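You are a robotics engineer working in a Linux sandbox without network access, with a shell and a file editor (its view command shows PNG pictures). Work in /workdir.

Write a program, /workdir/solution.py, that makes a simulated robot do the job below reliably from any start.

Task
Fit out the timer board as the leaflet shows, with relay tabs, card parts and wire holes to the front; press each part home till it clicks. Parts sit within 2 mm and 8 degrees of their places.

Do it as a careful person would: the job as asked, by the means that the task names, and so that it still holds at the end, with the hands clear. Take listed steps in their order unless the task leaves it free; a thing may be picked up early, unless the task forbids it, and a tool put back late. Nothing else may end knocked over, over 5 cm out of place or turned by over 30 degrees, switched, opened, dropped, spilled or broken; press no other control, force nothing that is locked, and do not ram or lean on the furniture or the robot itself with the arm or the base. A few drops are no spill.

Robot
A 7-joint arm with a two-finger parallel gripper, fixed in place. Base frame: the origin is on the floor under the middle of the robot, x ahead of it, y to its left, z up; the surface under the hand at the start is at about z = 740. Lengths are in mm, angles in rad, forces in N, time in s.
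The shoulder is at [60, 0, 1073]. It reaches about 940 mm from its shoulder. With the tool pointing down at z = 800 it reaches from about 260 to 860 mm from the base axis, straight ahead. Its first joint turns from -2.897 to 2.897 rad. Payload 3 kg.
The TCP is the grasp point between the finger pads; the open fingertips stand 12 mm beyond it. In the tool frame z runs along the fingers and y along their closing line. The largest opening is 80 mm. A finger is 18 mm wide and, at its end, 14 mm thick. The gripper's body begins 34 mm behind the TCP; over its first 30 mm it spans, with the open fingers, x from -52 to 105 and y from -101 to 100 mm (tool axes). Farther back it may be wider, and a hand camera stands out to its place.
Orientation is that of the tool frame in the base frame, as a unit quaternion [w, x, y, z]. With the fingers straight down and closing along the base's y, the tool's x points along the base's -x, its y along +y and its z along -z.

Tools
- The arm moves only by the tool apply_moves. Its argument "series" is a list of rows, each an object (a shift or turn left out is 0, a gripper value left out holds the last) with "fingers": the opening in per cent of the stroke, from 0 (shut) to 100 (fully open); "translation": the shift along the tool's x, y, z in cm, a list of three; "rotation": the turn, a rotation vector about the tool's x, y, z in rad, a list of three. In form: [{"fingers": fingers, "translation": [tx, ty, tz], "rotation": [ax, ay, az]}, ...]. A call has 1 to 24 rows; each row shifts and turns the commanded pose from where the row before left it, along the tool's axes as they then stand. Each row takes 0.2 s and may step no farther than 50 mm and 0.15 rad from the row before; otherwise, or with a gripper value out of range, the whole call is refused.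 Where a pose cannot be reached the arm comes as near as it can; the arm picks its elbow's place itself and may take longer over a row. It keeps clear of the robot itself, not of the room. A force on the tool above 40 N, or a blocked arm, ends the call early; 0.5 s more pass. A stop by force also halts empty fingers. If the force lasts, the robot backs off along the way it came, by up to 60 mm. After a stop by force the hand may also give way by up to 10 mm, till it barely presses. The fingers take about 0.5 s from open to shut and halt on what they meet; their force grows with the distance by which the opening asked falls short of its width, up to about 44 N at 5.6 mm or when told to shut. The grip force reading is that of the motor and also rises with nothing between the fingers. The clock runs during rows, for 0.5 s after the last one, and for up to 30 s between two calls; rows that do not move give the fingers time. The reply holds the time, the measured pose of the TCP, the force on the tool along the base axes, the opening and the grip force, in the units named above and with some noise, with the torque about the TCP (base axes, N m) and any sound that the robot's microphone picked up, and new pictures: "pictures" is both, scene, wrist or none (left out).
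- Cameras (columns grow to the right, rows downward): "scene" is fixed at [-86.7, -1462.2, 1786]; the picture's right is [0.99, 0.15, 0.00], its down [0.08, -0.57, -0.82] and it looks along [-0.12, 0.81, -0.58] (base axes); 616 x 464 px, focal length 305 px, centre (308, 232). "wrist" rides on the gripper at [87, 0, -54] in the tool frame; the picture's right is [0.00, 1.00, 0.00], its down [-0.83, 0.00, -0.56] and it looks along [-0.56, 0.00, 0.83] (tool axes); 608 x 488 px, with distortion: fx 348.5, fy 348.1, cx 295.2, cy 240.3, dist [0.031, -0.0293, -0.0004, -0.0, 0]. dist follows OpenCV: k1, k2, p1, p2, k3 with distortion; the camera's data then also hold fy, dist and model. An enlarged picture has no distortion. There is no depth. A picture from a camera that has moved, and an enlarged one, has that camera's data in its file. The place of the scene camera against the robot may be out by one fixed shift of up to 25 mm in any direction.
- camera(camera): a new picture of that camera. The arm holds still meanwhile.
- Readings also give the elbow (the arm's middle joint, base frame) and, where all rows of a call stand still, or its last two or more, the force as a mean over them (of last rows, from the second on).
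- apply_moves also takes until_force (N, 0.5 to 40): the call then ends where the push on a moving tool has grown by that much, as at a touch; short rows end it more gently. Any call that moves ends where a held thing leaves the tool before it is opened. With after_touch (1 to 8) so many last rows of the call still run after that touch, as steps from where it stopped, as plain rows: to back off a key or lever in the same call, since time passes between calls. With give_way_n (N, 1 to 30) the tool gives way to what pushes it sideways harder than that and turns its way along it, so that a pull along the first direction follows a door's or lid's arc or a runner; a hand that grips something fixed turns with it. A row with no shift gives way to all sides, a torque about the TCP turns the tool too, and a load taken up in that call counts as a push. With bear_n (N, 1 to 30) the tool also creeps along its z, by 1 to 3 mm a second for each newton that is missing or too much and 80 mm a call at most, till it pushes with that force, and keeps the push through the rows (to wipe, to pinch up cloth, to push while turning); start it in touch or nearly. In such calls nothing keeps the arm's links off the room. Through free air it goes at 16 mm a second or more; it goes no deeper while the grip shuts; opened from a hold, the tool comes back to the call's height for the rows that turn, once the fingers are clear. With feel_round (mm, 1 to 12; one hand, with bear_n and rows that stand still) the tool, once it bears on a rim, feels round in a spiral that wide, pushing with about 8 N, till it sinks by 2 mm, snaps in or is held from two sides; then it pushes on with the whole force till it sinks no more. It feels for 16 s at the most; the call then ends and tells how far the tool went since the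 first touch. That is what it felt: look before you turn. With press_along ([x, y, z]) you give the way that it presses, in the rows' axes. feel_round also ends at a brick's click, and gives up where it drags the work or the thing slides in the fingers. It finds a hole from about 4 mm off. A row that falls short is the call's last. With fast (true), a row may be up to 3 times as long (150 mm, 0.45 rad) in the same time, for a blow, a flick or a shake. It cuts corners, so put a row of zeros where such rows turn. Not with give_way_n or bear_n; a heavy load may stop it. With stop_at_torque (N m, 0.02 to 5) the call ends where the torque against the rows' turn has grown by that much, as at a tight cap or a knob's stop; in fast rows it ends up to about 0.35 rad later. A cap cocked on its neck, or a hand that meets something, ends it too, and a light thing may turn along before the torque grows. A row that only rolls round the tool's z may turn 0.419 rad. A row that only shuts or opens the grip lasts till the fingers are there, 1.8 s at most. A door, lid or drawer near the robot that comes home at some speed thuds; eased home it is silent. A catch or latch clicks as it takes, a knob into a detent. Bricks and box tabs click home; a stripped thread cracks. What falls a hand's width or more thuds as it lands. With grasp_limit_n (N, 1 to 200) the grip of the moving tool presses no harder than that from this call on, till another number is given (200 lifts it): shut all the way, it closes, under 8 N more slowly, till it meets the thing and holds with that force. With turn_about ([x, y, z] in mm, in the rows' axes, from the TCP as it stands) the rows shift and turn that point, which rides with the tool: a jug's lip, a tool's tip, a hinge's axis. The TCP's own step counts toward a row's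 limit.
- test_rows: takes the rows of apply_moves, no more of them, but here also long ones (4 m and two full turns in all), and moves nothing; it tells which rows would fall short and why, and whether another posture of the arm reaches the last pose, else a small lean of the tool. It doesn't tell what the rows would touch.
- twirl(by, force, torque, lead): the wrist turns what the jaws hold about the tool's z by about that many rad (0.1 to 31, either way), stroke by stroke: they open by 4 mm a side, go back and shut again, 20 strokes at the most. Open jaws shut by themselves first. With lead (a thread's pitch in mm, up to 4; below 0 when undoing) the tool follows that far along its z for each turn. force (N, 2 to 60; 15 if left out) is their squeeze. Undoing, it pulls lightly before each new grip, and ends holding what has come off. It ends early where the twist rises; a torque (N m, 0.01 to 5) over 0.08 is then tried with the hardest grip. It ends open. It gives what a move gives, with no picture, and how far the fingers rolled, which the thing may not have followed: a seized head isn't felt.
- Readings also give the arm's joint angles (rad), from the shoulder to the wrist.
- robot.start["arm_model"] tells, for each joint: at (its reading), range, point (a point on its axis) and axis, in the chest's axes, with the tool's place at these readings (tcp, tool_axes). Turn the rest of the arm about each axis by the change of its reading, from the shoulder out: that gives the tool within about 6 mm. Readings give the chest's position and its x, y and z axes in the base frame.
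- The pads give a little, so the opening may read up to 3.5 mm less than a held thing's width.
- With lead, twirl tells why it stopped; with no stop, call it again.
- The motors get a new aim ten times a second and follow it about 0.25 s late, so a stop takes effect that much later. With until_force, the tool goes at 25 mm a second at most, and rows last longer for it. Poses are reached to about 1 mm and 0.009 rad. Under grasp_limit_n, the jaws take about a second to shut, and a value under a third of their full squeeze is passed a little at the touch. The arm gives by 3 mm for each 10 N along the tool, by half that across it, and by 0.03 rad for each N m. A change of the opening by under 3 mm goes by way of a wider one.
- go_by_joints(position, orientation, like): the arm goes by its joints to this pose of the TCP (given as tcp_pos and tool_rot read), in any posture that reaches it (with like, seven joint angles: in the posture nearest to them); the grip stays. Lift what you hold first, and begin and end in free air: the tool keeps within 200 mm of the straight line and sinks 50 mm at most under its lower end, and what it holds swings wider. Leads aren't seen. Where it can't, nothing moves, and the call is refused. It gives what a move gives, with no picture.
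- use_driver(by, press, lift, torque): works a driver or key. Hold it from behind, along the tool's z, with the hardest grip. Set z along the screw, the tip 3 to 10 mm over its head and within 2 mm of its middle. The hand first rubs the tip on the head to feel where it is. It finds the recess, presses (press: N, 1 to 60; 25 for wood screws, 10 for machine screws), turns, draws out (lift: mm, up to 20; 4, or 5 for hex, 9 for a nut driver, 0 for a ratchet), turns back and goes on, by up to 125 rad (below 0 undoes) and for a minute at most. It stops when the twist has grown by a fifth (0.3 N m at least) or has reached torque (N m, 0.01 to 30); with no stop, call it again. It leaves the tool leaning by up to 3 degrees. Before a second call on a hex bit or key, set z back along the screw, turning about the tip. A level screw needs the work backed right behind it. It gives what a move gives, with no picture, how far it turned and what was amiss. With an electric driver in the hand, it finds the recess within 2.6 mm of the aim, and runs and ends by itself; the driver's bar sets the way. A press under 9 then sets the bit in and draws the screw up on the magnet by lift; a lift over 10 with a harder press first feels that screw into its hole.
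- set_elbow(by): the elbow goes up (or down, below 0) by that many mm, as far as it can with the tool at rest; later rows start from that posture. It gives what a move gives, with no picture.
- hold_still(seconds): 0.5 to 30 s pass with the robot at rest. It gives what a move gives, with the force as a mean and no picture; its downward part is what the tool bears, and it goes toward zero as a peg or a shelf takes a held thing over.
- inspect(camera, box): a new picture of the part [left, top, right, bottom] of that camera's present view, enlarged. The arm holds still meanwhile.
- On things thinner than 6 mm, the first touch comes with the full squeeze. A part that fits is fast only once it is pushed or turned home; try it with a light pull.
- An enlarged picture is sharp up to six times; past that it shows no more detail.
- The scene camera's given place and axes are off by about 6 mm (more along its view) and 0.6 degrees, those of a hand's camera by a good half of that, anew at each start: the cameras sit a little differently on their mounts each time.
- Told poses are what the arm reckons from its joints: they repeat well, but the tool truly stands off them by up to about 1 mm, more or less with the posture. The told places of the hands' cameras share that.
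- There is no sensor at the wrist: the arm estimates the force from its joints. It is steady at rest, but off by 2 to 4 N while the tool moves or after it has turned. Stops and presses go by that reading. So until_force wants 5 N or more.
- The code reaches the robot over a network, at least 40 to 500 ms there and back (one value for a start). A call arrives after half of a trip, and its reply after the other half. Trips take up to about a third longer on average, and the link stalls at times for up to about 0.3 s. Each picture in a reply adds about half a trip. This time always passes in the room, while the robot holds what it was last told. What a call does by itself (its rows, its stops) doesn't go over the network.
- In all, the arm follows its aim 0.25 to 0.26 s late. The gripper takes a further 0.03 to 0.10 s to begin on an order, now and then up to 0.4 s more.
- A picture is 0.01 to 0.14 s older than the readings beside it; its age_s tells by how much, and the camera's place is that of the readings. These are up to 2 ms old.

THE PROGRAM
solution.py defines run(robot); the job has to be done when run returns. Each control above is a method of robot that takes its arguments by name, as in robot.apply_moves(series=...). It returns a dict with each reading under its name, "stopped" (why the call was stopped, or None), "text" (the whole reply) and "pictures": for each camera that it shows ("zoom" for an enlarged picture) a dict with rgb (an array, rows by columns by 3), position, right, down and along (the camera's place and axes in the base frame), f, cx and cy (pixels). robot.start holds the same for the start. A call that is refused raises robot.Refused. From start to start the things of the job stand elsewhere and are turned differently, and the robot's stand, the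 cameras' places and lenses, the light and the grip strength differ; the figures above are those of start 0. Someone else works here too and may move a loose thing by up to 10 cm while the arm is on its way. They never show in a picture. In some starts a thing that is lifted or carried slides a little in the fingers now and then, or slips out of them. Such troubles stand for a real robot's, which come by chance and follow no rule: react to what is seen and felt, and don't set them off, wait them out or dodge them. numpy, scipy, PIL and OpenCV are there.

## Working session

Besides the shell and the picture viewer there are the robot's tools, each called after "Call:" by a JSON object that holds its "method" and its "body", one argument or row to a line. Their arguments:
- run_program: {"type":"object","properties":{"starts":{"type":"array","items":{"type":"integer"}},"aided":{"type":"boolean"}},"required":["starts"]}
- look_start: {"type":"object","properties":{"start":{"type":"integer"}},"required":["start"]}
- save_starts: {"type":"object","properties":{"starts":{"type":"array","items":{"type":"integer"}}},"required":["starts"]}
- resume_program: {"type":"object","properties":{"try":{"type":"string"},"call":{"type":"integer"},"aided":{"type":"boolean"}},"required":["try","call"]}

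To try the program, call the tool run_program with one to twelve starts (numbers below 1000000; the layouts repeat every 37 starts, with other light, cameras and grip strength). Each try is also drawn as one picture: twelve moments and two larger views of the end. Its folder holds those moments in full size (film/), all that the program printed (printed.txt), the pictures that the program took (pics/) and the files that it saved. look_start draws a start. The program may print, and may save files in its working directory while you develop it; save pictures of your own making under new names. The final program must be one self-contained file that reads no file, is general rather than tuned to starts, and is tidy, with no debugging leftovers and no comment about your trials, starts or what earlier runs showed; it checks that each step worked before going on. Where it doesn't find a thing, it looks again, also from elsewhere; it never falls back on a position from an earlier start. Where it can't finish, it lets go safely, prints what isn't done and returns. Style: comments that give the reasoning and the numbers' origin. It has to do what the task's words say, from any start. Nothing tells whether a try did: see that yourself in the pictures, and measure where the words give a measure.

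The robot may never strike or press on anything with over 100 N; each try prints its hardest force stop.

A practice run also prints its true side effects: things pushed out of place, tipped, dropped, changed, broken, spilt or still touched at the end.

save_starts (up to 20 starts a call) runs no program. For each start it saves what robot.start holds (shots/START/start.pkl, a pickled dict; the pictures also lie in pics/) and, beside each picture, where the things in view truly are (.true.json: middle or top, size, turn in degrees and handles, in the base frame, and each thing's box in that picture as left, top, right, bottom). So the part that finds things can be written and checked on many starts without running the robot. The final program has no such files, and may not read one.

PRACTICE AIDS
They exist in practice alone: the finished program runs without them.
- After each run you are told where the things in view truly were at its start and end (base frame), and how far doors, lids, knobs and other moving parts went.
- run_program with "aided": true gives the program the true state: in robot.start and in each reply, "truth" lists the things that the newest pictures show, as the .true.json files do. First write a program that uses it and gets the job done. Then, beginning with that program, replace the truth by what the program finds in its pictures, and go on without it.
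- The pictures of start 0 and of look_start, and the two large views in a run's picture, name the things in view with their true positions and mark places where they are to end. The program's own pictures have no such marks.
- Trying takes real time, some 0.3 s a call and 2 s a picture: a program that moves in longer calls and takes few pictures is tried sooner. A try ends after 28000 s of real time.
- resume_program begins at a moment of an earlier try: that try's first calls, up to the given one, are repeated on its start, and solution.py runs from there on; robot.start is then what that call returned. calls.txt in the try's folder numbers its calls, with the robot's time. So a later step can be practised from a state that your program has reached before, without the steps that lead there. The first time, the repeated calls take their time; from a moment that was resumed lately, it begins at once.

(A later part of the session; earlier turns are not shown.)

```bash
cd /workdir && cat src/60_scene.py
```

```text
# ---------------------------------------------------------------------------------------------
# The scene: what is where, moving through it, and finding the parts in it
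# ---------------------------------------------------------------------------------------------
# The six ways to rest on a face, upright first.
ATTITUDES = [turn(np.pi / 2 * axis) for axis in (0 * X, X, -X, Y, -Y, 2 * X)]
RESTING = np.array([turn(yaw * Z) @ face for face in ATTITUDES for yaw in np.radians(np.arange(0, 360, 10))])
ASKEW = Rotation.random(3000, random_state=1).as_matrix()


class Part:
    def __init__(self, kind, frame):
        self.kind, self.frame = kind, frame
        self.seated, self.stays_free = False, False

    @property
    def solids(self):
        return moved(self.kind.solids, self.frame)

    @property
    def middle(self):
        return carry(self.frame, self.kind.middle)


def levelled(kind, frame):
    """Of a round part's equal poses, the one whose y axis is level."""
    if kind.round_about is None:
        return frame
    axis = frame[:3, :3] @ kind.round_about
    across = np.cross(Z, axis)
    if norm(across) < 0.05:
        return frame
    spin = swing(frame[:3, 1], across * np.sign(across @ frame[:3, 1] or 1))
    return turned_about(carry(frame, kind.middle), spin) @ frame


def refine(shots, kind, frame, spread, reaches, blockers):
    """Fit a part's pose, from a guess and how far off (three shifts, three turns) that may be."""
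    centred, back = frame @ pose(kind.middle), pose(-kind.middle)
    values, share = fit(shots, kind.solids, lambda v, _: nudged(centred, v) @ back, spread, reaches, blockers)
    return share, nudged(centred, values) @ back


def markings_seen(shots, kind, frame, blockers):
    """Votes for a pose by the markings on a part's front: for where one shows, against where not."""
    votes = 0
    for shot in shots:
        points, normals, tones = outline_points(shot, moved(kind.solids, frame), shot.fingers() + blockers)
        step = 0.8 * shot.scale(frame[:3, 3])
        columns, rows = np.int32((shot.project(points) + step * normals).clip(0, shot.size - 1)).T
        marked = np.char.startswith(tones, "not") & colour_mask(shot, kind.hue)[rows, columns]
        if marked.any():
            votes += np.sum(find_edges(shot, shot.rgb, points[marked], normals[marked], tones[marked], step)[1] - 0.3)
    return votes


def triangulate(shots, pixels):
    """The point nearest to one ray of each shot."""
    rays = [shot.rays(pixel) for shot, pixel in zip(shots, pixels)]
    across = [np.eye(3) - np.outer(ray, ray) / (ray @ ray) for ray in rays]
    return np.linalg.solve(sum(across), sum(a @ shot.eye for a, shot in zip(across, shots)))


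def silhouette_guesses(shots, patches, kinds, rotations, count):
    """The kinds and poses whose silhouettes reach as far as the patches do, in 16 directions."""
    centre = triangulate(shots, [patch.mean(0) for patch in patches])
    compass = np.array([(np.cos(a), np.sin(a)) for a in np.arange(16) * np.pi / 8])
    walls, heights = [], []             # planes through the eye that touch a patch
    for shot, patch in zip(shots, patches):
        reach = ((patch - shot.centre) @ compass.T).max(0) + 0.5
        normals = np.c_[compass, -reach / shot.f] @ shot.frame[:3, :3].T
        walls.append(normals / norm(normals, axis=1, keepdims=True))
        heights.append(walls[-1] @ (shot.eye - centre))
    walls, heights, guesses = np.vstack(walls), np.concatenate(heights), []
    for kind in kinds:
        corners = corners_of([solid for solid in kind.solids if solid.tone == kind.hue]) - kind.middle
        gaps = heights - np.array([(walls @ rotation @ corners.T).max(1) for rotation in rotations])
        weights = np.ones_like(gaps)
        for _ in range(4):              # reweighted, as glare or a neighbour may hide one side
            shifts = np.linalg.solve(np.einsum("rw,wi,wj->rij", weights, walls, walls),
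                                     ((weights * gaps) @ walls)[..., None])[..., 0]
            misses = gaps - shifts @ walls.T
            weights = 1 / (1 + misses ** 2)
        # Upright wins a tie; the ball in the dish can't show which way up the dish is.
        scores = np.log1p(misses ** 2).mean(1) + (10 if kind is DISH else 0.02) * (1 - rotations[:, 2, 2])
        guesses += [(score, kind, pose(centre + shift, rotation) @ pose(-kind.middle))
                    for score, shift, rotation in zip(scores, shifts, rotations)]
    chosen = []
    for _, kind, frame in sorted(guesses, key=first):
        axes = np.eye(3) if kind.round_about is None else kind.round_about
        if all(kind is not other or norm((frame - known)[:3, :3] @ axes) > 0.6 for other, known in chosen):
            chosen.append((kind, frame))
            if len(chosen) == count:
                break
    return chosen


class Scene:
    def __init__(self, arm):
        self.arm, self.parts = arm, []
        self.held, self.in_hand = None, None        # the part in the fingers, and its pose in the tool
        self.mishaps = []                           # tool poses at which something went wrong
        self.board, self.leaflet = find_board(arm), None

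    # -- what is where

    def solids(self, without=()):
        solids = moved(BOARD + FIXTURES + [BENCH], self.board)
        if self.leaflet is not None:
            solids.append(LEAFLET_STAND.moved(self.leaflet))
        for part in self.parts:
            if part is not self.held and part not in without:
                solids += part.solids
        return solids

    def obstacles(self, without=()):
        return Obstacles(self.solids(without))

    def around(self, point, without=()):
        """What may hide something near a point."""
        return self.obstacles(without).near(point, 70).solids

    def on_bench(self, point):
        x, y, _ = carry(inv(self.board), point)
        return BENCH_LEFT - 10 < x < BENCH_RIGHT + 10 and BENCH_FRONT - 10 < y < 280

    def loose(self, kind=None):
        """The parts of the kit, or of one kind, that aren't home yet."""
        return [part for part in self.parts if part.kind.hold and not part.seated and kind in (None, part.kind)]

    def is_stuck(self, part):
        """Whether a part is a pin with its stem through the board itself."""
        x, y, z = carry(inv(self.board), part.frame[:3, 3])
        return part.kind is PIN and abs(x) < 117 and abs(y) < 77 and z < BOARD_TOP - 6 and part.frame[2, 2] > 0.9

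    def missing(self, kind):
        return sum(step[0] is kind for step in STEPS) > sum(part.kind is kind for part in self.parts)

    # -- moving

    def travel(self, target, **options):
        """Up, across and down to a pose, as low as leaves room round the hand and its load."""
        arm, obstacles, bench = self.arm, self.obstacles(), self.board[2, 3]
        hand = HAND + finger_solids(round(max(arm.gap, options.get("opening", 0))))
        if self.held:
            hand = hand + moved(self.held.kind.solids, self.in_hand)
        corners = corners_of(hand)
        if abs(arm.reply["joint angles"][2]) > 0.55:        # the elbow has sagged to one side
            arm.take(arm.robot.set_elbow(by=200))

        def raised(tool, floor):
            return shifted(tool, max(bench + floor - carry(tool, corners)[:, 2].min(), 0) * Z)

        # 55 mm passes over any loose part, also one that has been moved since it was seen.
        for floor in (55, 85, 120, 160, 210, 280):
            path = [raised(tool, floor) for tool in [arm.aim] + arm.line(arm.aim, target, 20)]
            height = max(tool[2, 3] for tool in path[1:-1] or path) if floor > 55 else 0
            ends = [shifted(tool, max(height - tool[2, 3], 0) * Z) for tool in (path[0], path[-1])]
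            if all(obstacles.clearance(hand, tool) > 10 and carry(tool, corners)[:, 2].min() > bench + 50
                   for tool in arm.line(*ends, 20)):
                break
        # Repeating a corner makes the arm pause there, where it would otherwise cut it.
        corners = [tool for end, goal in zip(ends, (arm.aim, target)) for tool in
                   ([end, end] if end[2, 3] > goal[2, 3] + 1 else [end])]
        # A load goes at 100 mm/s, so that it doesn't fly far if it slips.
        arm.go(*corners, target, step=20 if self.held else 45, **options)

    def viewpoints(self, point, headings, pitches, distance):
        """For each heading that allows it, a pose with a free sight of a point."""
        obstacles = self.obstacles([part for part in self.parts if norm(part.middle - point) < 12])
        above = point + np.arange(4, 60, 2)[:, None] * Z
        sight = above[np.argmax(obstacles.room(above) > 1)]         # the point may lie in a socket
        for heading in headings:
            for pitch in pitches:
                tool = viewing_pose(point, heading, pitch, distance)
                joints = self.arm.posture(tool)
                if (joints is not None and self.arm.strain(joints) < 0.6
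                        and obstacles.clearance(HAND + finger_solids(OPEN), tool) > 15
                        and not obstacles.hide(carry(tool, CAMERA_ON_TOOL[:3, 3]), sight)):
                    yield heading, tool
                    break

    def look_at(self, spot, heading, pitch, distance):
        """A picture of a spot (board frame) from about a heading (from straight ahead), or None."""
        ahead = heading_of(self.board) + np.pi / 2
        for _, tool in self.viewpoints(carry(self.board, spot), ahead + heading + np.array([0, 0.3, -0.3]),
                                       pitch - np.array([0, 0.25, 0.5, 0.7]), distance):
            self.travel(tool, picture=True)
            return self.arm.shot
        return None

    # -- finding things

    def get_bearings(self):
        """Find the leaflet, calibrate the camera on the board, and find what lies about."""
        shots = self.survey(0)
        measure_colour_cast(self.arm.camera, shots, self.board)
        self.leaflet = find_leaflet(shots, self.board)
        close = [self.look_at((0, -5, 35), *view) for view in (
            (-1.3, 0.35, 230), (-0.7, -0.1, 220), (0, 0.5, 210), (0, -0.3, 230), (0.7, 0.1, 195), (1.5, 0.35, 230))]
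        self.board = calibrate(self.arm.camera, shots + [shot for shot in close if shot], self.board)
        self.leaflet = find_leaflet(shots, self.board)
        self.take_stock(shots)

    def survey(self, attempt):
        """Three pictures that cover the bench; each attempt sees it from another side."""
        y, heading, pitch = ((10, 0, 0.35), (-20, 1.3, 0.3), (60, 0, 0.1), (-20, -1.2, 0.3))[attempt % 4]
        shots = [self.look_at((x, y, 35), heading, pitch, 390) for x in (-270, 0, 270)]
        return [shot for shot in shots if shot]

    def printed_or_fingers(self, shot):
        """The mask of the fingers and the leaflet's pictures, which begin well above its foot."""
        return shot.cover(shot.fingers() + [LEAFLET.moved(self.leaflet @ pose((0, 12, 10)))], 3)

    def known(self, shot, hue):
        """The mask of all that is known to show a colour."""
        solids = [solid for part in self.parts if part.kind.hue == hue for solid in part.solids]
        if hue == "lime":
            solids += moved([box(*socket, poles * POLE + 3, 13, BOARD_TOP, RIM)
                             for poles, socket in enumerate(BLOCK_SOCKETS, 2)], self.board)
        hidden = self.printed_or_fingers(shot) | shot.cover(solids, int(2 + 1.5 * shot.scale(self.board[:3, 3])))
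        if hue in ("orange", "yellow"):  # the board stands on brass pillars
            hidden |= shot.cover([UNDER_BOARD.moved(self.board)]) & ~shot.cover([BOARD[0].moved(self.board)])
        return hidden

    def take_stock(self, shots):
        """Examine all that survey pictures show and the scene doesn't hold yet."""
        tried = []
        for shot, hue in itertools.product(shots, HUE_ANGLES):
            contacts = shot.cover(moved(BOARD[3:6], self.board))    # gold on green blurs to lime and yellow
            hidden = self.known(shot, hue) | contacts & (hue in ("lime", "yellow"))
            for patch in sorted(colour_patches(shot, hue, hidden), key=len, reverse=True):
                spot = shot.on_level(patch.mean(0), self.board[2, 3] + 22)
                explained = self.known(shot, hue)[patch[:, 1], patch[:, 0]].mean() > 0.5
                if (len(patch) / shot.scale(spot) ** 2 > 50 and self.on_bench(spot) and not explained
                        and shot.inside(patch, 2).all()
                        and not any(hue == other and norm(spot - place) < 20 for other, place in tried)):
                    tried.append((hue, spot))
                    self.examine(spot, [kind for kind in KINDS if kind.hue == hue])
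        for kind in (FUSE, SINK):
            for spot in self.metal_spots(shots, kind):
                if self.missing(kind) and all(norm(part.middle - spot) > 15 for part in self.parts):
                    self.examine(spot, [kind])

    def metal_spots(self, shots, kind):
        """Where a part without a colour may be: on plain faces, edges that nothing known explains."""
        if kind is FUSE:                # twice over, as a look at one nest may find the other's fuse
            yield from carry(self.board, np.array(FUSE_NESTS * 2) + kind.middle)
        if not self.missing(kind):
            return
        bench = box((BENCH_LEFT + BENCH_RIGHT) / 2, 40, BENCH_RIGHT - BENCH_LEFT - 16, -2 * BENCH_FRONT + 64, -1, 0)
        plates = [box(x, -15.5, 100, 180, 0, 5) for x in (RACK_X, TRAY_X)]
        faces = [box(x, -15.5, 90, 146, 4, 5) for x in (RACK_X, TRAY_X)]
        things = moved([solid for solid in BOARD[1:] + FIXTURES if solid.corners[:, 2].min() > 0], self.board)
        things += [solid for part in self.parts for solid in part.solids] + [LEAFLET_STAND.moved(self.leaflet)]
        peaks = []
        for shot in shots:
            def cover(solids, grow=0):
                return shot.cover(moved(solids, self.board), grow)
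            rgb, scale = shot.rgb, shot.scale(self.board[:3, 3])
            light = tone_of(rgb, "light")
            edges = (np.hypot(cv2.Sobel(light, -1, 1, 0), cv2.Sobel(light, -1, 0, 1)) / 0.25 - 0.4).clip(0, 1)
            plain = cover([bench]) & ~cover(plates + FIXTURES[:2], 5) | cover(faces)
            # The board has its print; there it is grey that stands out, though glare looks the same.
            odd = edges * plain + 0.3 * (tone_of(rgb, "green") < 0.06) * cover([box(0, 0, 220, 140, 19, 20)])
            odd = cv2.GaussianBlur(np.float32(odd * ~shot.cover(things + shot.fingers(), 5)), (0, 0),
                                   kind.size / 7 * scale)
            for row, column in np.argwhere((odd > 0.06) & (odd == cv2.dilate(odd, np.ones((25, 25))))):
                peaks.append((odd[row, column], shot.on_level((column, row), self.board[2, 3] + 15)))
        tried = []
        for _, spot in sorted(peaks, key=first, reverse=True):
            if len(tried) < 4 and all(norm(spot - other) > 30 for other in tried):
                tried.append(spot)
                yield spot

    def examine(self, spot, kinds):
        """Look closely at a spot from two sides, and add the part there to the scene."""
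        hue, best, used = kinds[0].hue, (0, None, None), []
        span = 50 + max(kind.size for kind in kinds) * 0.9
        now = heading_and_lean(self.arm.aim)[0]
        headings = sorted(np.arange(16) * np.pi / 8, key=lambda heading: abs(wrap(heading - now)))
        views, shots, patches = list(self.viewpoints(spot, headings, (0.1, -0.2, 0.4, -0.4), 210)), [], []
        for _ in range(4):
            heading = next((h for h, _ in views if all(abs(wrap(h - other)) > 1.1 for other in used[-1:])
                            and all(abs(wrap(h - other)) > 0.5 for other in used)), None)
            if heading is None:
                break
            used.append(heading)
            self.travel(dict(views)[heading])
            shot = self.arm.zoom(spot, span)
            if hue:
                near = [patch for patch in colour_patches(shot, hue, self.known(shot, hue))
                        if len(patch) / shot.scale(spot) ** 2 > 35]
                if not near and not shots and len(used) > 1:
                    break
                if not near:
                    continue
                patches.append(min(near, key=lambda patch: norm(patch.mean(0) - shot.project(spot))))
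            shots.append(shot)
            if len(shots) > 1:
                best = max(best, self.recognise(shots[-2:], patches[-2:], spot, kinds), key=first)
                if best[0] > 0.62 or best[0] < 0.3 and not hue:
                    break
        share, kind, frame = best
        if share < 0.45:
            return None
        part = Part(kind, levelled(kind, frame))
        if self.is_stuck(part):             # the board holds it upright, its head flat on it
            x, y, _ = carry(inv(self.board) @ frame, PIN.hold[3] * Z)
            part.frame = self.board @ pose((x, y, STUCK_FOOT))
        self.parts = [other for other in self.parts if other.seated or norm(other.middle - part.middle) > 8]
        self.parts.append(part)
        return part

    def recognise(self, shots, patches, spot, kinds):
        """The best match to two close pictures: its share of outline found, its kind and its pose."""
        blockers, best = self.around(spot), (0, None, None)
        supports = Obstacles(blockers)

        def match(kind, frame, spread, reaches):
            share, frame = refine(shots, kind, frame, spread, reaches, blockers)
            corners = carry(frame, kind.corners)
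            amiss = max(supports.room(corners).min(), self.board[2, 3] - corners[:, 2].min(),
                        -supports.clearance(kind.solids[:1], frame))
            share *= 2 if kind is DISH else 1                       # the ball's gloss blurs half its outline
            share -= 0.3 * np.clip((amiss - 2) / 3, 0, 1)           # afloat, or sunk in something
            return share - 0.04 * (1 - frame[2, 2]) * (kind is not FUSE), kind, frame

        for rotations in (RESTING, ASKEW):
            if patches:
                guesses = silhouette_guesses(shots, patches, kinds, rotations, 8)
            else:
                guesses = self.outline_guesses(shots, spot, kinds[0], rotations is ASKEW)
            rough = [match(kind, frame, [2, 2, 2, 0.15, 0.15, 0.15], (2.5, 1.2, 0.6)) for kind, frame in guesses]
            fine = [match(kind, frame, [1, 1, 1, 0.1, 0.1, 0.1], (1, 0.6, 0.4, 0.4))
                    for _, kind, frame in sorted(rough, key=first, reverse=True)[:3]]
            best = max(best, *fine, key=first)
            if best[0] > 0.62:
                break
        share, kind, frame = best
        if kind is None or len(kind.twins) > 1:
            return best
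        # The outline is the same from behind: the markings tell which way the part faces.
        _, _, turned = match(kind, frame @ pose(rotation=turn(np.pi * Z)), [1, 1, 1, 0.1, 0.1, 0.1], (0.6, 0.4, 0.4))
        return share, kind, max(frame, turned, key=lambda way: markings_seen(shots, kind, way, blockers))

    def outline_guesses(self, shots, spot, kind, askew):
        """Poses that match a metal part's outlines, at the heights that it may rest on."""
        found, others = [], [solid for part in self.parts for solid in part.solids]
        masks = [~shot.cover(shot.fingers() + others, 4)
                 & shot.cover([turned_piece([(-10, kind.size + 25), (10, kind.size + 25)]).moved(pose(spot))])
                 for shot in shots]
        for level in ((15, 20, 25, 30) if askew else (0, 5, 10)):
            grid = grid_around(pose((*spot[:2], self.board[2, 3] + level)), kind.size + 40, kind.size + 40, 0.8)
            found += match_outlines(shots, masks, flat_outlines(kind.solids), grid, np.radians(np.arange(0, 180, 4)))
        return [(kind, frame) for _, frame in found]
```

```bash
cd /workdir && cat src/70_plan.py
```

```text
# ---------------------------------------------------------------------------------------------
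# Planning how to hold a part. All sockets leave room only for fingers in front of and behind the
# part. Where it can't be taken that way, or doesn't stand upright, it is first set down elsewhere.
# ---------------------------------------------------------------------------------------------
PLAY = 6.0                              # how much wider than the part the fingers open
STEEPEST = np.radians(61)               # the hand's lean at which it meets the bench
REGRASP = 2.5                           # the cost of setting a part down; an easy grasp costs about 0.5
CARRY = 0.001                           # the cost of each mm that it is carried on a detour
ROUGH = 1.5                             # the least cost of a rough grip


class Grip:
    """A way to hold a part: the tool's pose in the part's frame, and the width between the pads.

    In a `rough` grip the pads meet no faces squarely, so the part may turn as they close. A shallow
    one is tried `deeper` (mm) than planned: the fingertips then rest on whatever is below.
    """

    def __init__(self, tool, width, cost=0.0, rough=False, deeper=0.0):
        self.tool, self.width, self.cost, self.rough, self.deeper = tool, width, cost, rough, deeper
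        self.opening = width + PLAY


@functools.cache
def grips_of(kind, every):
    """The usual grips (from above, across the depth), or every one. Those turned alike are adjacent."""
    quarters = (0,) if kind.round_about is not None else (0, 1, 2, 3) if every else (0, 2)
    # The fingertips pass the middle of the piece held by 12 mm less `back`: the deeper, the safer.
    # Off the pads' middle, a grip gets past a neighbour, or keeps a leaning hand off the bench.
    asides = (0, -1.2, 1.2, -2.5, 2.5, -5, 5, -7.5, 7.5) if every else (0,)
    backs = (6, 8, 9.5, 10.5, 12, 14, 15.5) if every else (6, 8, 9.5)
    shifts = np.array([(aside, 0, -back) for aside in asides for back in backs])
    costs = 0.03 * (shifts[:, 0] ** 2 + (shifts[:, 2] + 6) ** 2)
    grips, itself, steps = [], Obstacles(kind.solids), np.linspace(-0.5, 0.5, 11)
    for quarter, pitch in itertools.product(quarters, range(-180, 180, 5) if every else range(-30, 31, 10)):
        rotation, width = tool_rotation(quarter * np.pi / 2, np.radians(pitch)), kind.hold[1 - quarter % 2]
        centred = pose(kind.hold[3] * Z, rotation)
        clear = itself.clearance(HAND + finger_solids(width + PLAY), centred, shifts) > 1
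        # Some of the face (of a round part: of its line of contact) must lie 1.5 mm inside the pad.
        along = np.cross(Z, rotation[:, 1]) * kind.hold[quarter % 2] * (kind is not PIN)
        face = np.array([u * along + v * kind.hold[2] * Z for u in steps for v in steps]) @ rotation
        pinched = np.any(np.all(abs(face - shifts[:, None] - 2.5 * Z) < (7.6, 1, 8.1), 2), 1)
        grips += [Grip(centred @ pose(shift), width, cost, deeper=2 * (cost > 2))
                  for shift, cost in zip(shifts[clear & pinched], costs[clear & pinched])]
    return grips + (skimming_grips(kind) if every and kind in CARDS else [])


def skimming_grips(card):
    """Pinches of the side edges of a card that lies flat, with the fingertips down at its lower face."""
    grips = []
    for quarter, side, pitch in itertools.product((1, 3), (-1, 1), (30, 45, 60, 90)):
        rotation = tool_rotation(quarter * np.pi / 2, np.radians(side * pitch))
        down = np.sign(rotation[1, 2]) * Y
        lowest = rotation @ (9 * np.sign(round(rotation[:, 0] @ down, 2)), 0, 12)
        grips += [Grip(pose(height * Z + depth * down - lowest, rotation), card.hold[0],
                       2 + 0.02 * abs(height - 28) - 0.2 * depth, deeper=3 - depth)
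                  for height in (20, 28, 36, 44) for depth in (0.3, -0.5, -1.3)]
    return grips


def rough_grips(part):
    """Pinches of a part as it lies, from any heading and with any lean: of its body, else of all of it."""
    centre, itself = carry(part.frame, part.kind.hold[3] * Z), Obstacles(part.solids)
    axes, grips = np.vstack([part.frame[:3, :3].T, -part.frame[:3, :3].T]), []
    shifts = np.array([(aside, 0, -back) for aside in (0, -4, 4) for back in (6, 8, 10)])
    costs = ROUGH + 0.03 * (shifts[:, 0] ** 2 + (shifts[:, 2] + 6) ** 2)
    for angles in itertools.product(range(0, 360, 15), range(-50, 51, 10), range(-30, 31, 10)):
        heading, pitch, roll = np.radians(angles)
        rotation = tool_rotation(heading, pitch) @ turn(roll * X)
        skew = min(angle_between(rotation[:, 1], axis) for axis in axes)
        for corners in (itself.solids[0].corners, itself.corners):
            across = (corners - centre) @ rotation[:, 1]
            width = round(np.ptp(across))
            centred = pose(centre + rotation[:, 1] * (across.max() + across.min()) / 2, rotation)
            clear = itself.clearance(finger_solids(width + PLAY), centred, shifts) > 1
            if clear.any() and width + PLAY <= OPEN:
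                grips += [Grip(inv(part.frame) @ centred @ pose(shift), width, cost + 1.5 * skew, rough=True)
                          for shift, cost in zip(shifts[clear], costs[clear])]
                break
    return grips


class Station:
    """A pose that a part rests in: each grip's cost there (inf: impossible), and the twin it is for.

    With `exact`, no twins are tried. Where the part can't be lifted at once, `routes` tells for a grip
    which way it is slid first.
    """

    def __init__(self, scene, obstacles, kind, frame, grips, exact=False):
        arm = scene.arm
        self.costs, self.frames = np.full(len(grips), np.inf), np.zeros((len(grips), 4, 4))
        self.routes = {}
        middle = carry(frame, kind.middle)
        by_fingers, by_hand = obstacles.near(middle, 75), obstacles.near(middle, 280)
        for _, group in itertools.groupby(range(len(grips)), key=lambda n: grips[n].tool[:3, :3].tobytes()):
            group = np.array(list(group))
            base = grips[group[0]]
            shifts = carry(inv(base.tool), [grips[number].tool[:3, 3] for number in group])
            for twin in [np.eye(4)] if base.rough or exact else kind.twins:
                tool = frame @ twin @ base.tool
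                lean, roll = np.arccos(np.clip(-tool[2, 2], -1, 1)), abs(tool[2, 1])
                if lean > STEEPEST or roll > 0.55:
                    continue
                fingers = by_fingers.clearance(finger_solids(base.opening), tool, shifts)
                if fingers.max() < 0.4:
                    continue
                body = by_hand.clearance(HAND, tool, shifts)
                costs = 1.2 * lean + 3 * roll + (1 - fingers / 3).clip(0) + 1.5 * (1 - body / 12).clip(0)
                costs[(fingers < 0.4) | (body < 2)] = np.inf
                joints = arm.posture(tool) if np.any(costs < self.costs[group]) else None
                if joints is not None and obstacles.room(arm.forearm(joints)).min() > 62:
                    eye = carry(tool, CAMERA_ON_TOOL[:3, 3]) + 25 * Z
                    costs += arm.strain(joints) + 0.6 * by_fingers.hide(eye, middle + 4 * Z)
                    costs += sum(norm((tool - mishap)[:3] * (1, 1, 1, 0.02)) < 0.5 for mishap in scene.mishaps)
                    better = costs < self.costs[group]
                    self.costs[group[better]], self.frames[group[better]] = costs[better], frame @ twin


def route_off_board(obstacles, board, pin, tool):
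    """The roomiest short way to slide a pin past the board's edge, held by an upright tool.

    `pin` and `tool` are in the board's frame. Returns the effort (mm) and the shifts on the way.
    """
    xs, ys = pin[0] + np.arange(-250, 251), pin[1] + np.arange(-170, 171)
    xs, ys = xs[abs(xs) < 130], ys[abs(ys) < 90]            # ends where the head is well past the edge
    boxes = np.array([(corners.min(0), corners.max(0)) for corners in
                      (carry(inv(board), solid.corners) for solid in obstacles.solids)])

    def room(offset, half, above):
        """Round a rectangle that rides with the pin, to all that stands higher than a level."""
        low, high = boxes[boxes[:, 1, 2] > above, :, :2].transpose(1, 2, 0)
        dx, dy = (np.maximum(low[k] - at[:, None] - offset[k], at[:, None] + offset[k] - high[k]) - half[k]
                  for k, at in enumerate((xs, ys)))
        return np.hypot(dx.clip(0), dy.clip(0)[:, None]).min(2).ravel()

    shifts = np.stack(np.broadcast_arrays(xs - pin[0], ys[:, None] - pin[1], 0), -1).reshape(-1, 3)
    away = norm(shifts, axis=1)
    head = room((0, 0), (0, 0), BOARD_TOP + 0.5) - 6.5
    head += (max(1 - head[away.argmin()], 2) - 0.3 * away).clip(0)      # it may start in touch
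    pads = room(tool[:2, 3] - pin[:2], abs(tool[:2, :2]) @ (9, 21.2), tool[2, 3] - 12.4)
    free = np.minimum(head, pads)
    effort = np.where(free > 0.3, 1 + 6 / (free.clip(0) + 0.5) ** 2, np.inf)
    steps = {1: 1, len(xs): 1, len(xs) - 1: 2 ** 0.5, len(xs) + 1: 2 ** 0.5}
    graph = sparse.diags([length * (effort[k:] + effort[:-k]) / 2 for k, length in steps.items()], list(steps))
    efforts, before = dijkstra(graph, directed=False, indices=away.argmin(), return_predecessors=True)
    rim = np.flatnonzero(np.pad(np.zeros((len(ys) - 2, len(xs) - 2)), 1, constant_values=1))
    cells = [rim[efforts[rim].argmin()]]
    while before[cells[-1]] >= 0:
        cells.append(before[cells[-1]])
    return efforts[cells[0]], shifts[cells[::-1]]


def sliding_station(scene, obstacles, pin, grips):
    """The station of a stuck pin. A pull of 28 N doesn't lift it, but it slides along the board.

    The lanes between the sockets run along the board's axes, so the fingers are held along those.
    """
    station, ways = Station(scene, obstacles, PIN, pin.frame, grips, exact=True), []
    station.costs[:] = np.inf
    upright = [number for number, grip in enumerate(grips) if grip.tool[2, 2] < -0.999]
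    spot = carry(inv(scene.board), pin.frame[:3, 3])
    for quarter in range(4):
        frame = scene.board @ pose(spot, turn(quarter * np.pi / 2 * Z))
        costs = Station(scene, obstacles, PIN, frame, [grips[number] for number in upright], exact=True).costs
        ways += [(cost + grips[number].cost, number, frame) for cost, number in zip(costs, upright) if cost < np.inf]
    best = np.inf
    for cost, number, frame in sorted(ways, key=first):
        if cost + 0.7 > best:
            break
        grip, tool = grips[number], frame @ grips[number].tool
        effort, shifts = route_off_board(obstacles, scene.board, spot, inv(scene.board) @ tool)
        shifts = shifts @ scene.board[:3, :3].T
        if (cost + effort / 100 < best and scene.arm.posture(shifted(tool, shifts[-1])) is not None
                and obstacles.clearance(HAND + finger_solids(grip.width), tool, shifts @ tool[:3, :3]).min() > 0):
            best = cost + effort / 100
            station.costs[number], station.frames[number] = best - grip.cost, frame
            station.routes[number] = tool[:3, 3] + shifts
    return station


def taking_station(scene, obstacles, part, grips):
    if scene.is_stuck(part):
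        return sliding_station(scene, obstacles, part, grips)
    return Station(scene, obstacles, part.kind, part.frame, grips)


def free_spots(scene, obstacles, near):
    """Free spots of the bench in easy reach: two off its edges and near a point, then the two roomiest."""
    grid = np.array([(x, y, 0) for x in range(BENCH_LEFT + 55, BENCH_RIGHT - 54, 5)
                     for y in range(BENCH_FRONT + 55, 70, 5)], float)
    spots = carry(scene.board, grid)
    standing = Obstacles([solid for solid in obstacles.solids if solid.corners[:, 2].max() > spots[0, 2] + 1])
    room = standing.room(spots + 4 * Z)
    inland = np.min([grid[:, 0] - BENCH_LEFT, BENCH_RIGHT - grid[:, 0], grid[:, 1] - BENCH_FRONT], 0)
    handy = room.clip(0, 50) + 0.6 * inland.clip(0, 80) - 0.03 * norm(spots - near, axis=1)
    roomy = room.clip(0, 60) + 0.05 * abs(grid[:, 0]) - 0.1 * grid[:, 1]
    far, free, chosen = 0.1 * (abs(norm(spots[:, :2], axis=1) - 600) - 100).clip(0), room > 30, []
    for merit in (handy, handy, roomy, roomy):
        if free.any():
            chosen.append(grid[np.where(free, merit - far, -np.inf).argmax()])
            free &= norm(grid - chosen[-1], axis=1) > 90
    return chosen


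def resting_places(scene, obstacles, part, attitude):
    """Free poses that a part can be left in."""
    kind, yaws = part.kind, [turn(quarter * np.pi / 2 * Z) for quarter in range(4)]
    nests = {PIN: PIN_NESTS, RED_CARD: CARD_NESTS, PURPLE_CARD: CARD_NESTS, FUSE: FUSE_NESTS}.get(kind)
    if attitude == "as it is":
        if kind in CARDS and abs(part.frame[2, 1]) < 0.9 or kind is PIN and part.frame[2, 2] > 0.5:
            return []                   # on an edge or a tip, it would fall over
        rotations = [yaw @ (inv(scene.board) @ part.frame)[:3, :3] for yaw in yaws]
    elif nests and attitude == "upright":
        # A pin is let go with a good half of its stem in the holder, and drops the rest of the way.
        frames = [scene.board @ pose(nest + 4 * Z * (kind is PIN), yaw)
                  for nest in nests for yaw in (yaws[::2] if kind.round_about is None else yaws[:1])]
        return [frame for frame in frames if all(norm(other.middle - carry(frame, kind.middle)) > 15
                                                 for other in scene.parts if other is not part)]
    elif kind is FUSE or kind in CARDS and attitude != "lying":
        return []
    else:
        # A lying part has its top to the left or right, as the free strips of the bench run that way.
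        tips = {"upright": (0,), "lying": (-np.pi / 2, np.pi / 2), "upside down": (np.pi,)}[attitude]
        spins = yaws[:1] if kind is PIN else yaws[1::2] if kind in CARDS else yaws
        rotations = [turn(tip * Y) @ spin for tip in tips for spin in spins]
    return [scene.board @ pose(spot - rotation @ kind.middle * (1, 1, 0) - (kind.corners @ rotation[2]).min() * Z,
                               rotation) for spot in free_spots(scene, obstacles, part.middle) for rotation in rotations]


class Move:
    """Take a part from a station with one of the grips, and leave it at `end` (`final`: its seat)."""

    def __init__(self, part, grips, number, station, end, final=False):
        self.part, self.grip, self.end, self.final = part, grips[number], end, final
        self.start, self.route = station.frames[number], station.routes.get(number)


def seat_is_free(scene, part, goal, ignored=()):
    """Whether the loose parts leave room at a seat for a part and for the fingers that bring it."""
    others = [other for other in scene.loose() if other is not part and other not in ignored]
    station = Station(scene, scene.obstacles([part, *ignored]), part.kind, goal, grips_of(part.kind, False))
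    return station.costs.min() < np.inf and all(
        Obstacles(other.solids).clearance(part.kind.solids, goal) > 2 for other in others)


def plan(scene, part, goal, ignored=()):
    """The first move of the cheapest way to bring a part to its seat, or None."""
    kind, obstacles = part.kind, scene.obstacles([part, *ignored])
    if not seat_is_free(scene, part, goal, ignored):
        return None
    for every in (False, True):
        grips = grips_of(kind, every)
        start, end = taking_station(scene, obstacles, part, grips), Station(scene, obstacles, kind, goal, grips)
        own = np.array([grip.cost for grip in grips])
        pressing = end.costs + own + 3 * (own - 0.6).clip(0)        # only a firm grip bears the push
        if (start.costs + pressing).min() < 1.5 + REGRASP:
            break
    if np.isinf(start.costs.min()):
        return None
    # Backwards from the goal: what it costs, with the part held in each grip, to finish by a station.
    to_finish, obstacles = [(end, pressing)], scene.obstacles([part])
    for attitude in ("upright", "lying", "upside down"):
        cheapest = min((start.costs + costs).min() for _, costs in to_finish)
        if cheapest < (1.5 + REGRASP if attitude == "upright" else np.inf):
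            break
        onward = np.min([costs for _, costs in to_finish], 0)
        for frame in resting_places(scene, obstacles, part, attitude):
            station = Station(scene, obstacles, kind, frame, grips)
            detour = REGRASP + CARRY * (norm((frame - part.frame)[:3, 3]) + norm((frame - goal)[:3, 3]))
            to_finish.append((station, own + station.costs + detour + (station.costs + onward).min()))
    station, costs = min(to_finish, key=lambda way: (start.costs + way[1]).min())
    best = (start.costs + costs).argmin()
    if np.isinf(start.costs[best] + costs[best]):
        return None
    return Move(part, grips, best, start, station.frames[best], station is end)


def cheapest_rest(scene, part, grips, costs):
    """The cheapest of some grips to leave a part somewhere free with: its number and the pose there."""
    obstacles, rough = scene.obstacles([part]), grips[0].rough
    numbers = np.sort(np.argsort(costs)[:min(np.isfinite(costs).sum(), 300)])
    for attitude in ("as it is",) if rough else ("upright", "as it is", "lying", "upside down"):
        ways = []
        for frame in resting_places(scene, obstacles, part, attitude):
            away = norm((frame - part.frame)[:3, 3])
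            if away > 30 or part is scene.held:
                station = Station(scene, obstacles, part.kind, frame, [grips[number] for number in numbers])
                total = station.costs + costs[numbers] + CARRY * (1 + 3 * rough) * away
                ways.append((total.min(), numbers[total.argmin()], station.frames[total.argmin()]))
        if ways and min(ways, key=first)[0] < np.inf:
            return min(ways, key=first)[1:]
    return None, None


def ways_to_take(scene, obstacles, part):
    """Sets of grips for a part where it is, ever more costly to try: each with its station and costs."""
    for stage in range(2 if scene.is_stuck(part) else 3):
        grips = rough_grips(part) if stage == 2 else grips_of(part.kind, stage == 1)
        station = taking_station(scene, obstacles, part, grips)
        yield grips, station, station.costs + [grip.cost for grip in grips]


def taking_cost(scene, obstacles, part):
    least = np.inf
    for _, _, costs in ways_to_take(scene, obstacles, part):
        least = min(least, costs.min(initial=np.inf))
        if least < 2:
            break
    return least


def is_handy(scene, part):
    """Whether a part lies where moving it into the open would gain nothing."""
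    obstacles = scene.obstacles([part])
    return any(norm((carry(scene.board, spot) - part.middle)[:2]) < 30 for spot in free_spots(scene, obstacles, part.middle))


def plan_aside(scene, part, ignored=()):
    """A move that takes a part into the open, or None."""
    best = (np.inf, None)
    for grips, start, costs in ways_to_take(scene, scene.obstacles([part, *ignored]), part):
        number, end = cheapest_rest(scene, part, grips, costs) if costs.min(initial=np.inf) < best[0] else (None, None)
        if end is not None:
            best = min(best, (costs[number], Move(part, grips, number, start, end)), key=first)
        if best[0] < 2:
            break
    return best[1]


def plan_fetching(scene, part, goal):
    """A move that brings a part to where it is easier to take, if that is what keeps it from its seat."""
    return plan_aside(scene, part) if seat_is_free(scene, part, goal) and not is_handy(scene, part) else None


def plan_clearing(scene, part, goal):
    """A move that takes away a neighbour which keeps a part from its seat, or None."""
    others = [other for other in scene.loose() if other is not part]
    for ignored in ([other for other in others if other.kind not in CARDS], others):
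        move = plan(scene, part, goal, ignored) or plan_aside(scene, part, ignored)
        if move:
            hand = HAND + finger_solids(move.grip.opening) + moved(part.kind.solids, inv(move.grip.tool))
            rooms = {other: min(Obstacles(other.solids).clearance(hand, frame @ move.grip.tool)
                                for frame in (move.start, move.end)) for other in ignored}
            for other in sorted(rooms, key=rooms.get):
                move = plan_aside(scene, other) if rooms[other] < 2 else None
                if move:
                    return move
    return None


def plan_ahead(scene, steps):
    """A move that brings out a part which those fitted before it would wall in, or None."""
    kinds = [kind for kind, _ in steps]
    for part in scene.loose():
        if part.kind in kinds[1:] and not part.stays_free and not scene.is_stuck(part):
            earlier = steps[:len(kinds) - 1 - kinds[::-1].index(part.kind)]
            gone = [other for other in scene.loose() if other is part or other.kind in dict(earlier)]
            fitted = [solid for kind, seat in earlier for solid in moved(kind.solids, scene.board @ pose(seat))]
            later = taking_cost(scene, Obstacles(scene.solids(gone) + fitted), part)
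            now = taking_cost(scene, scene.obstacles([part]), part) if later > 2 else later
            part.stays_free = later < min(now + 0.7, np.inf)
            move = None if part.stays_free else plan_aside(scene, part)
            if move:
                return move
    return None
```

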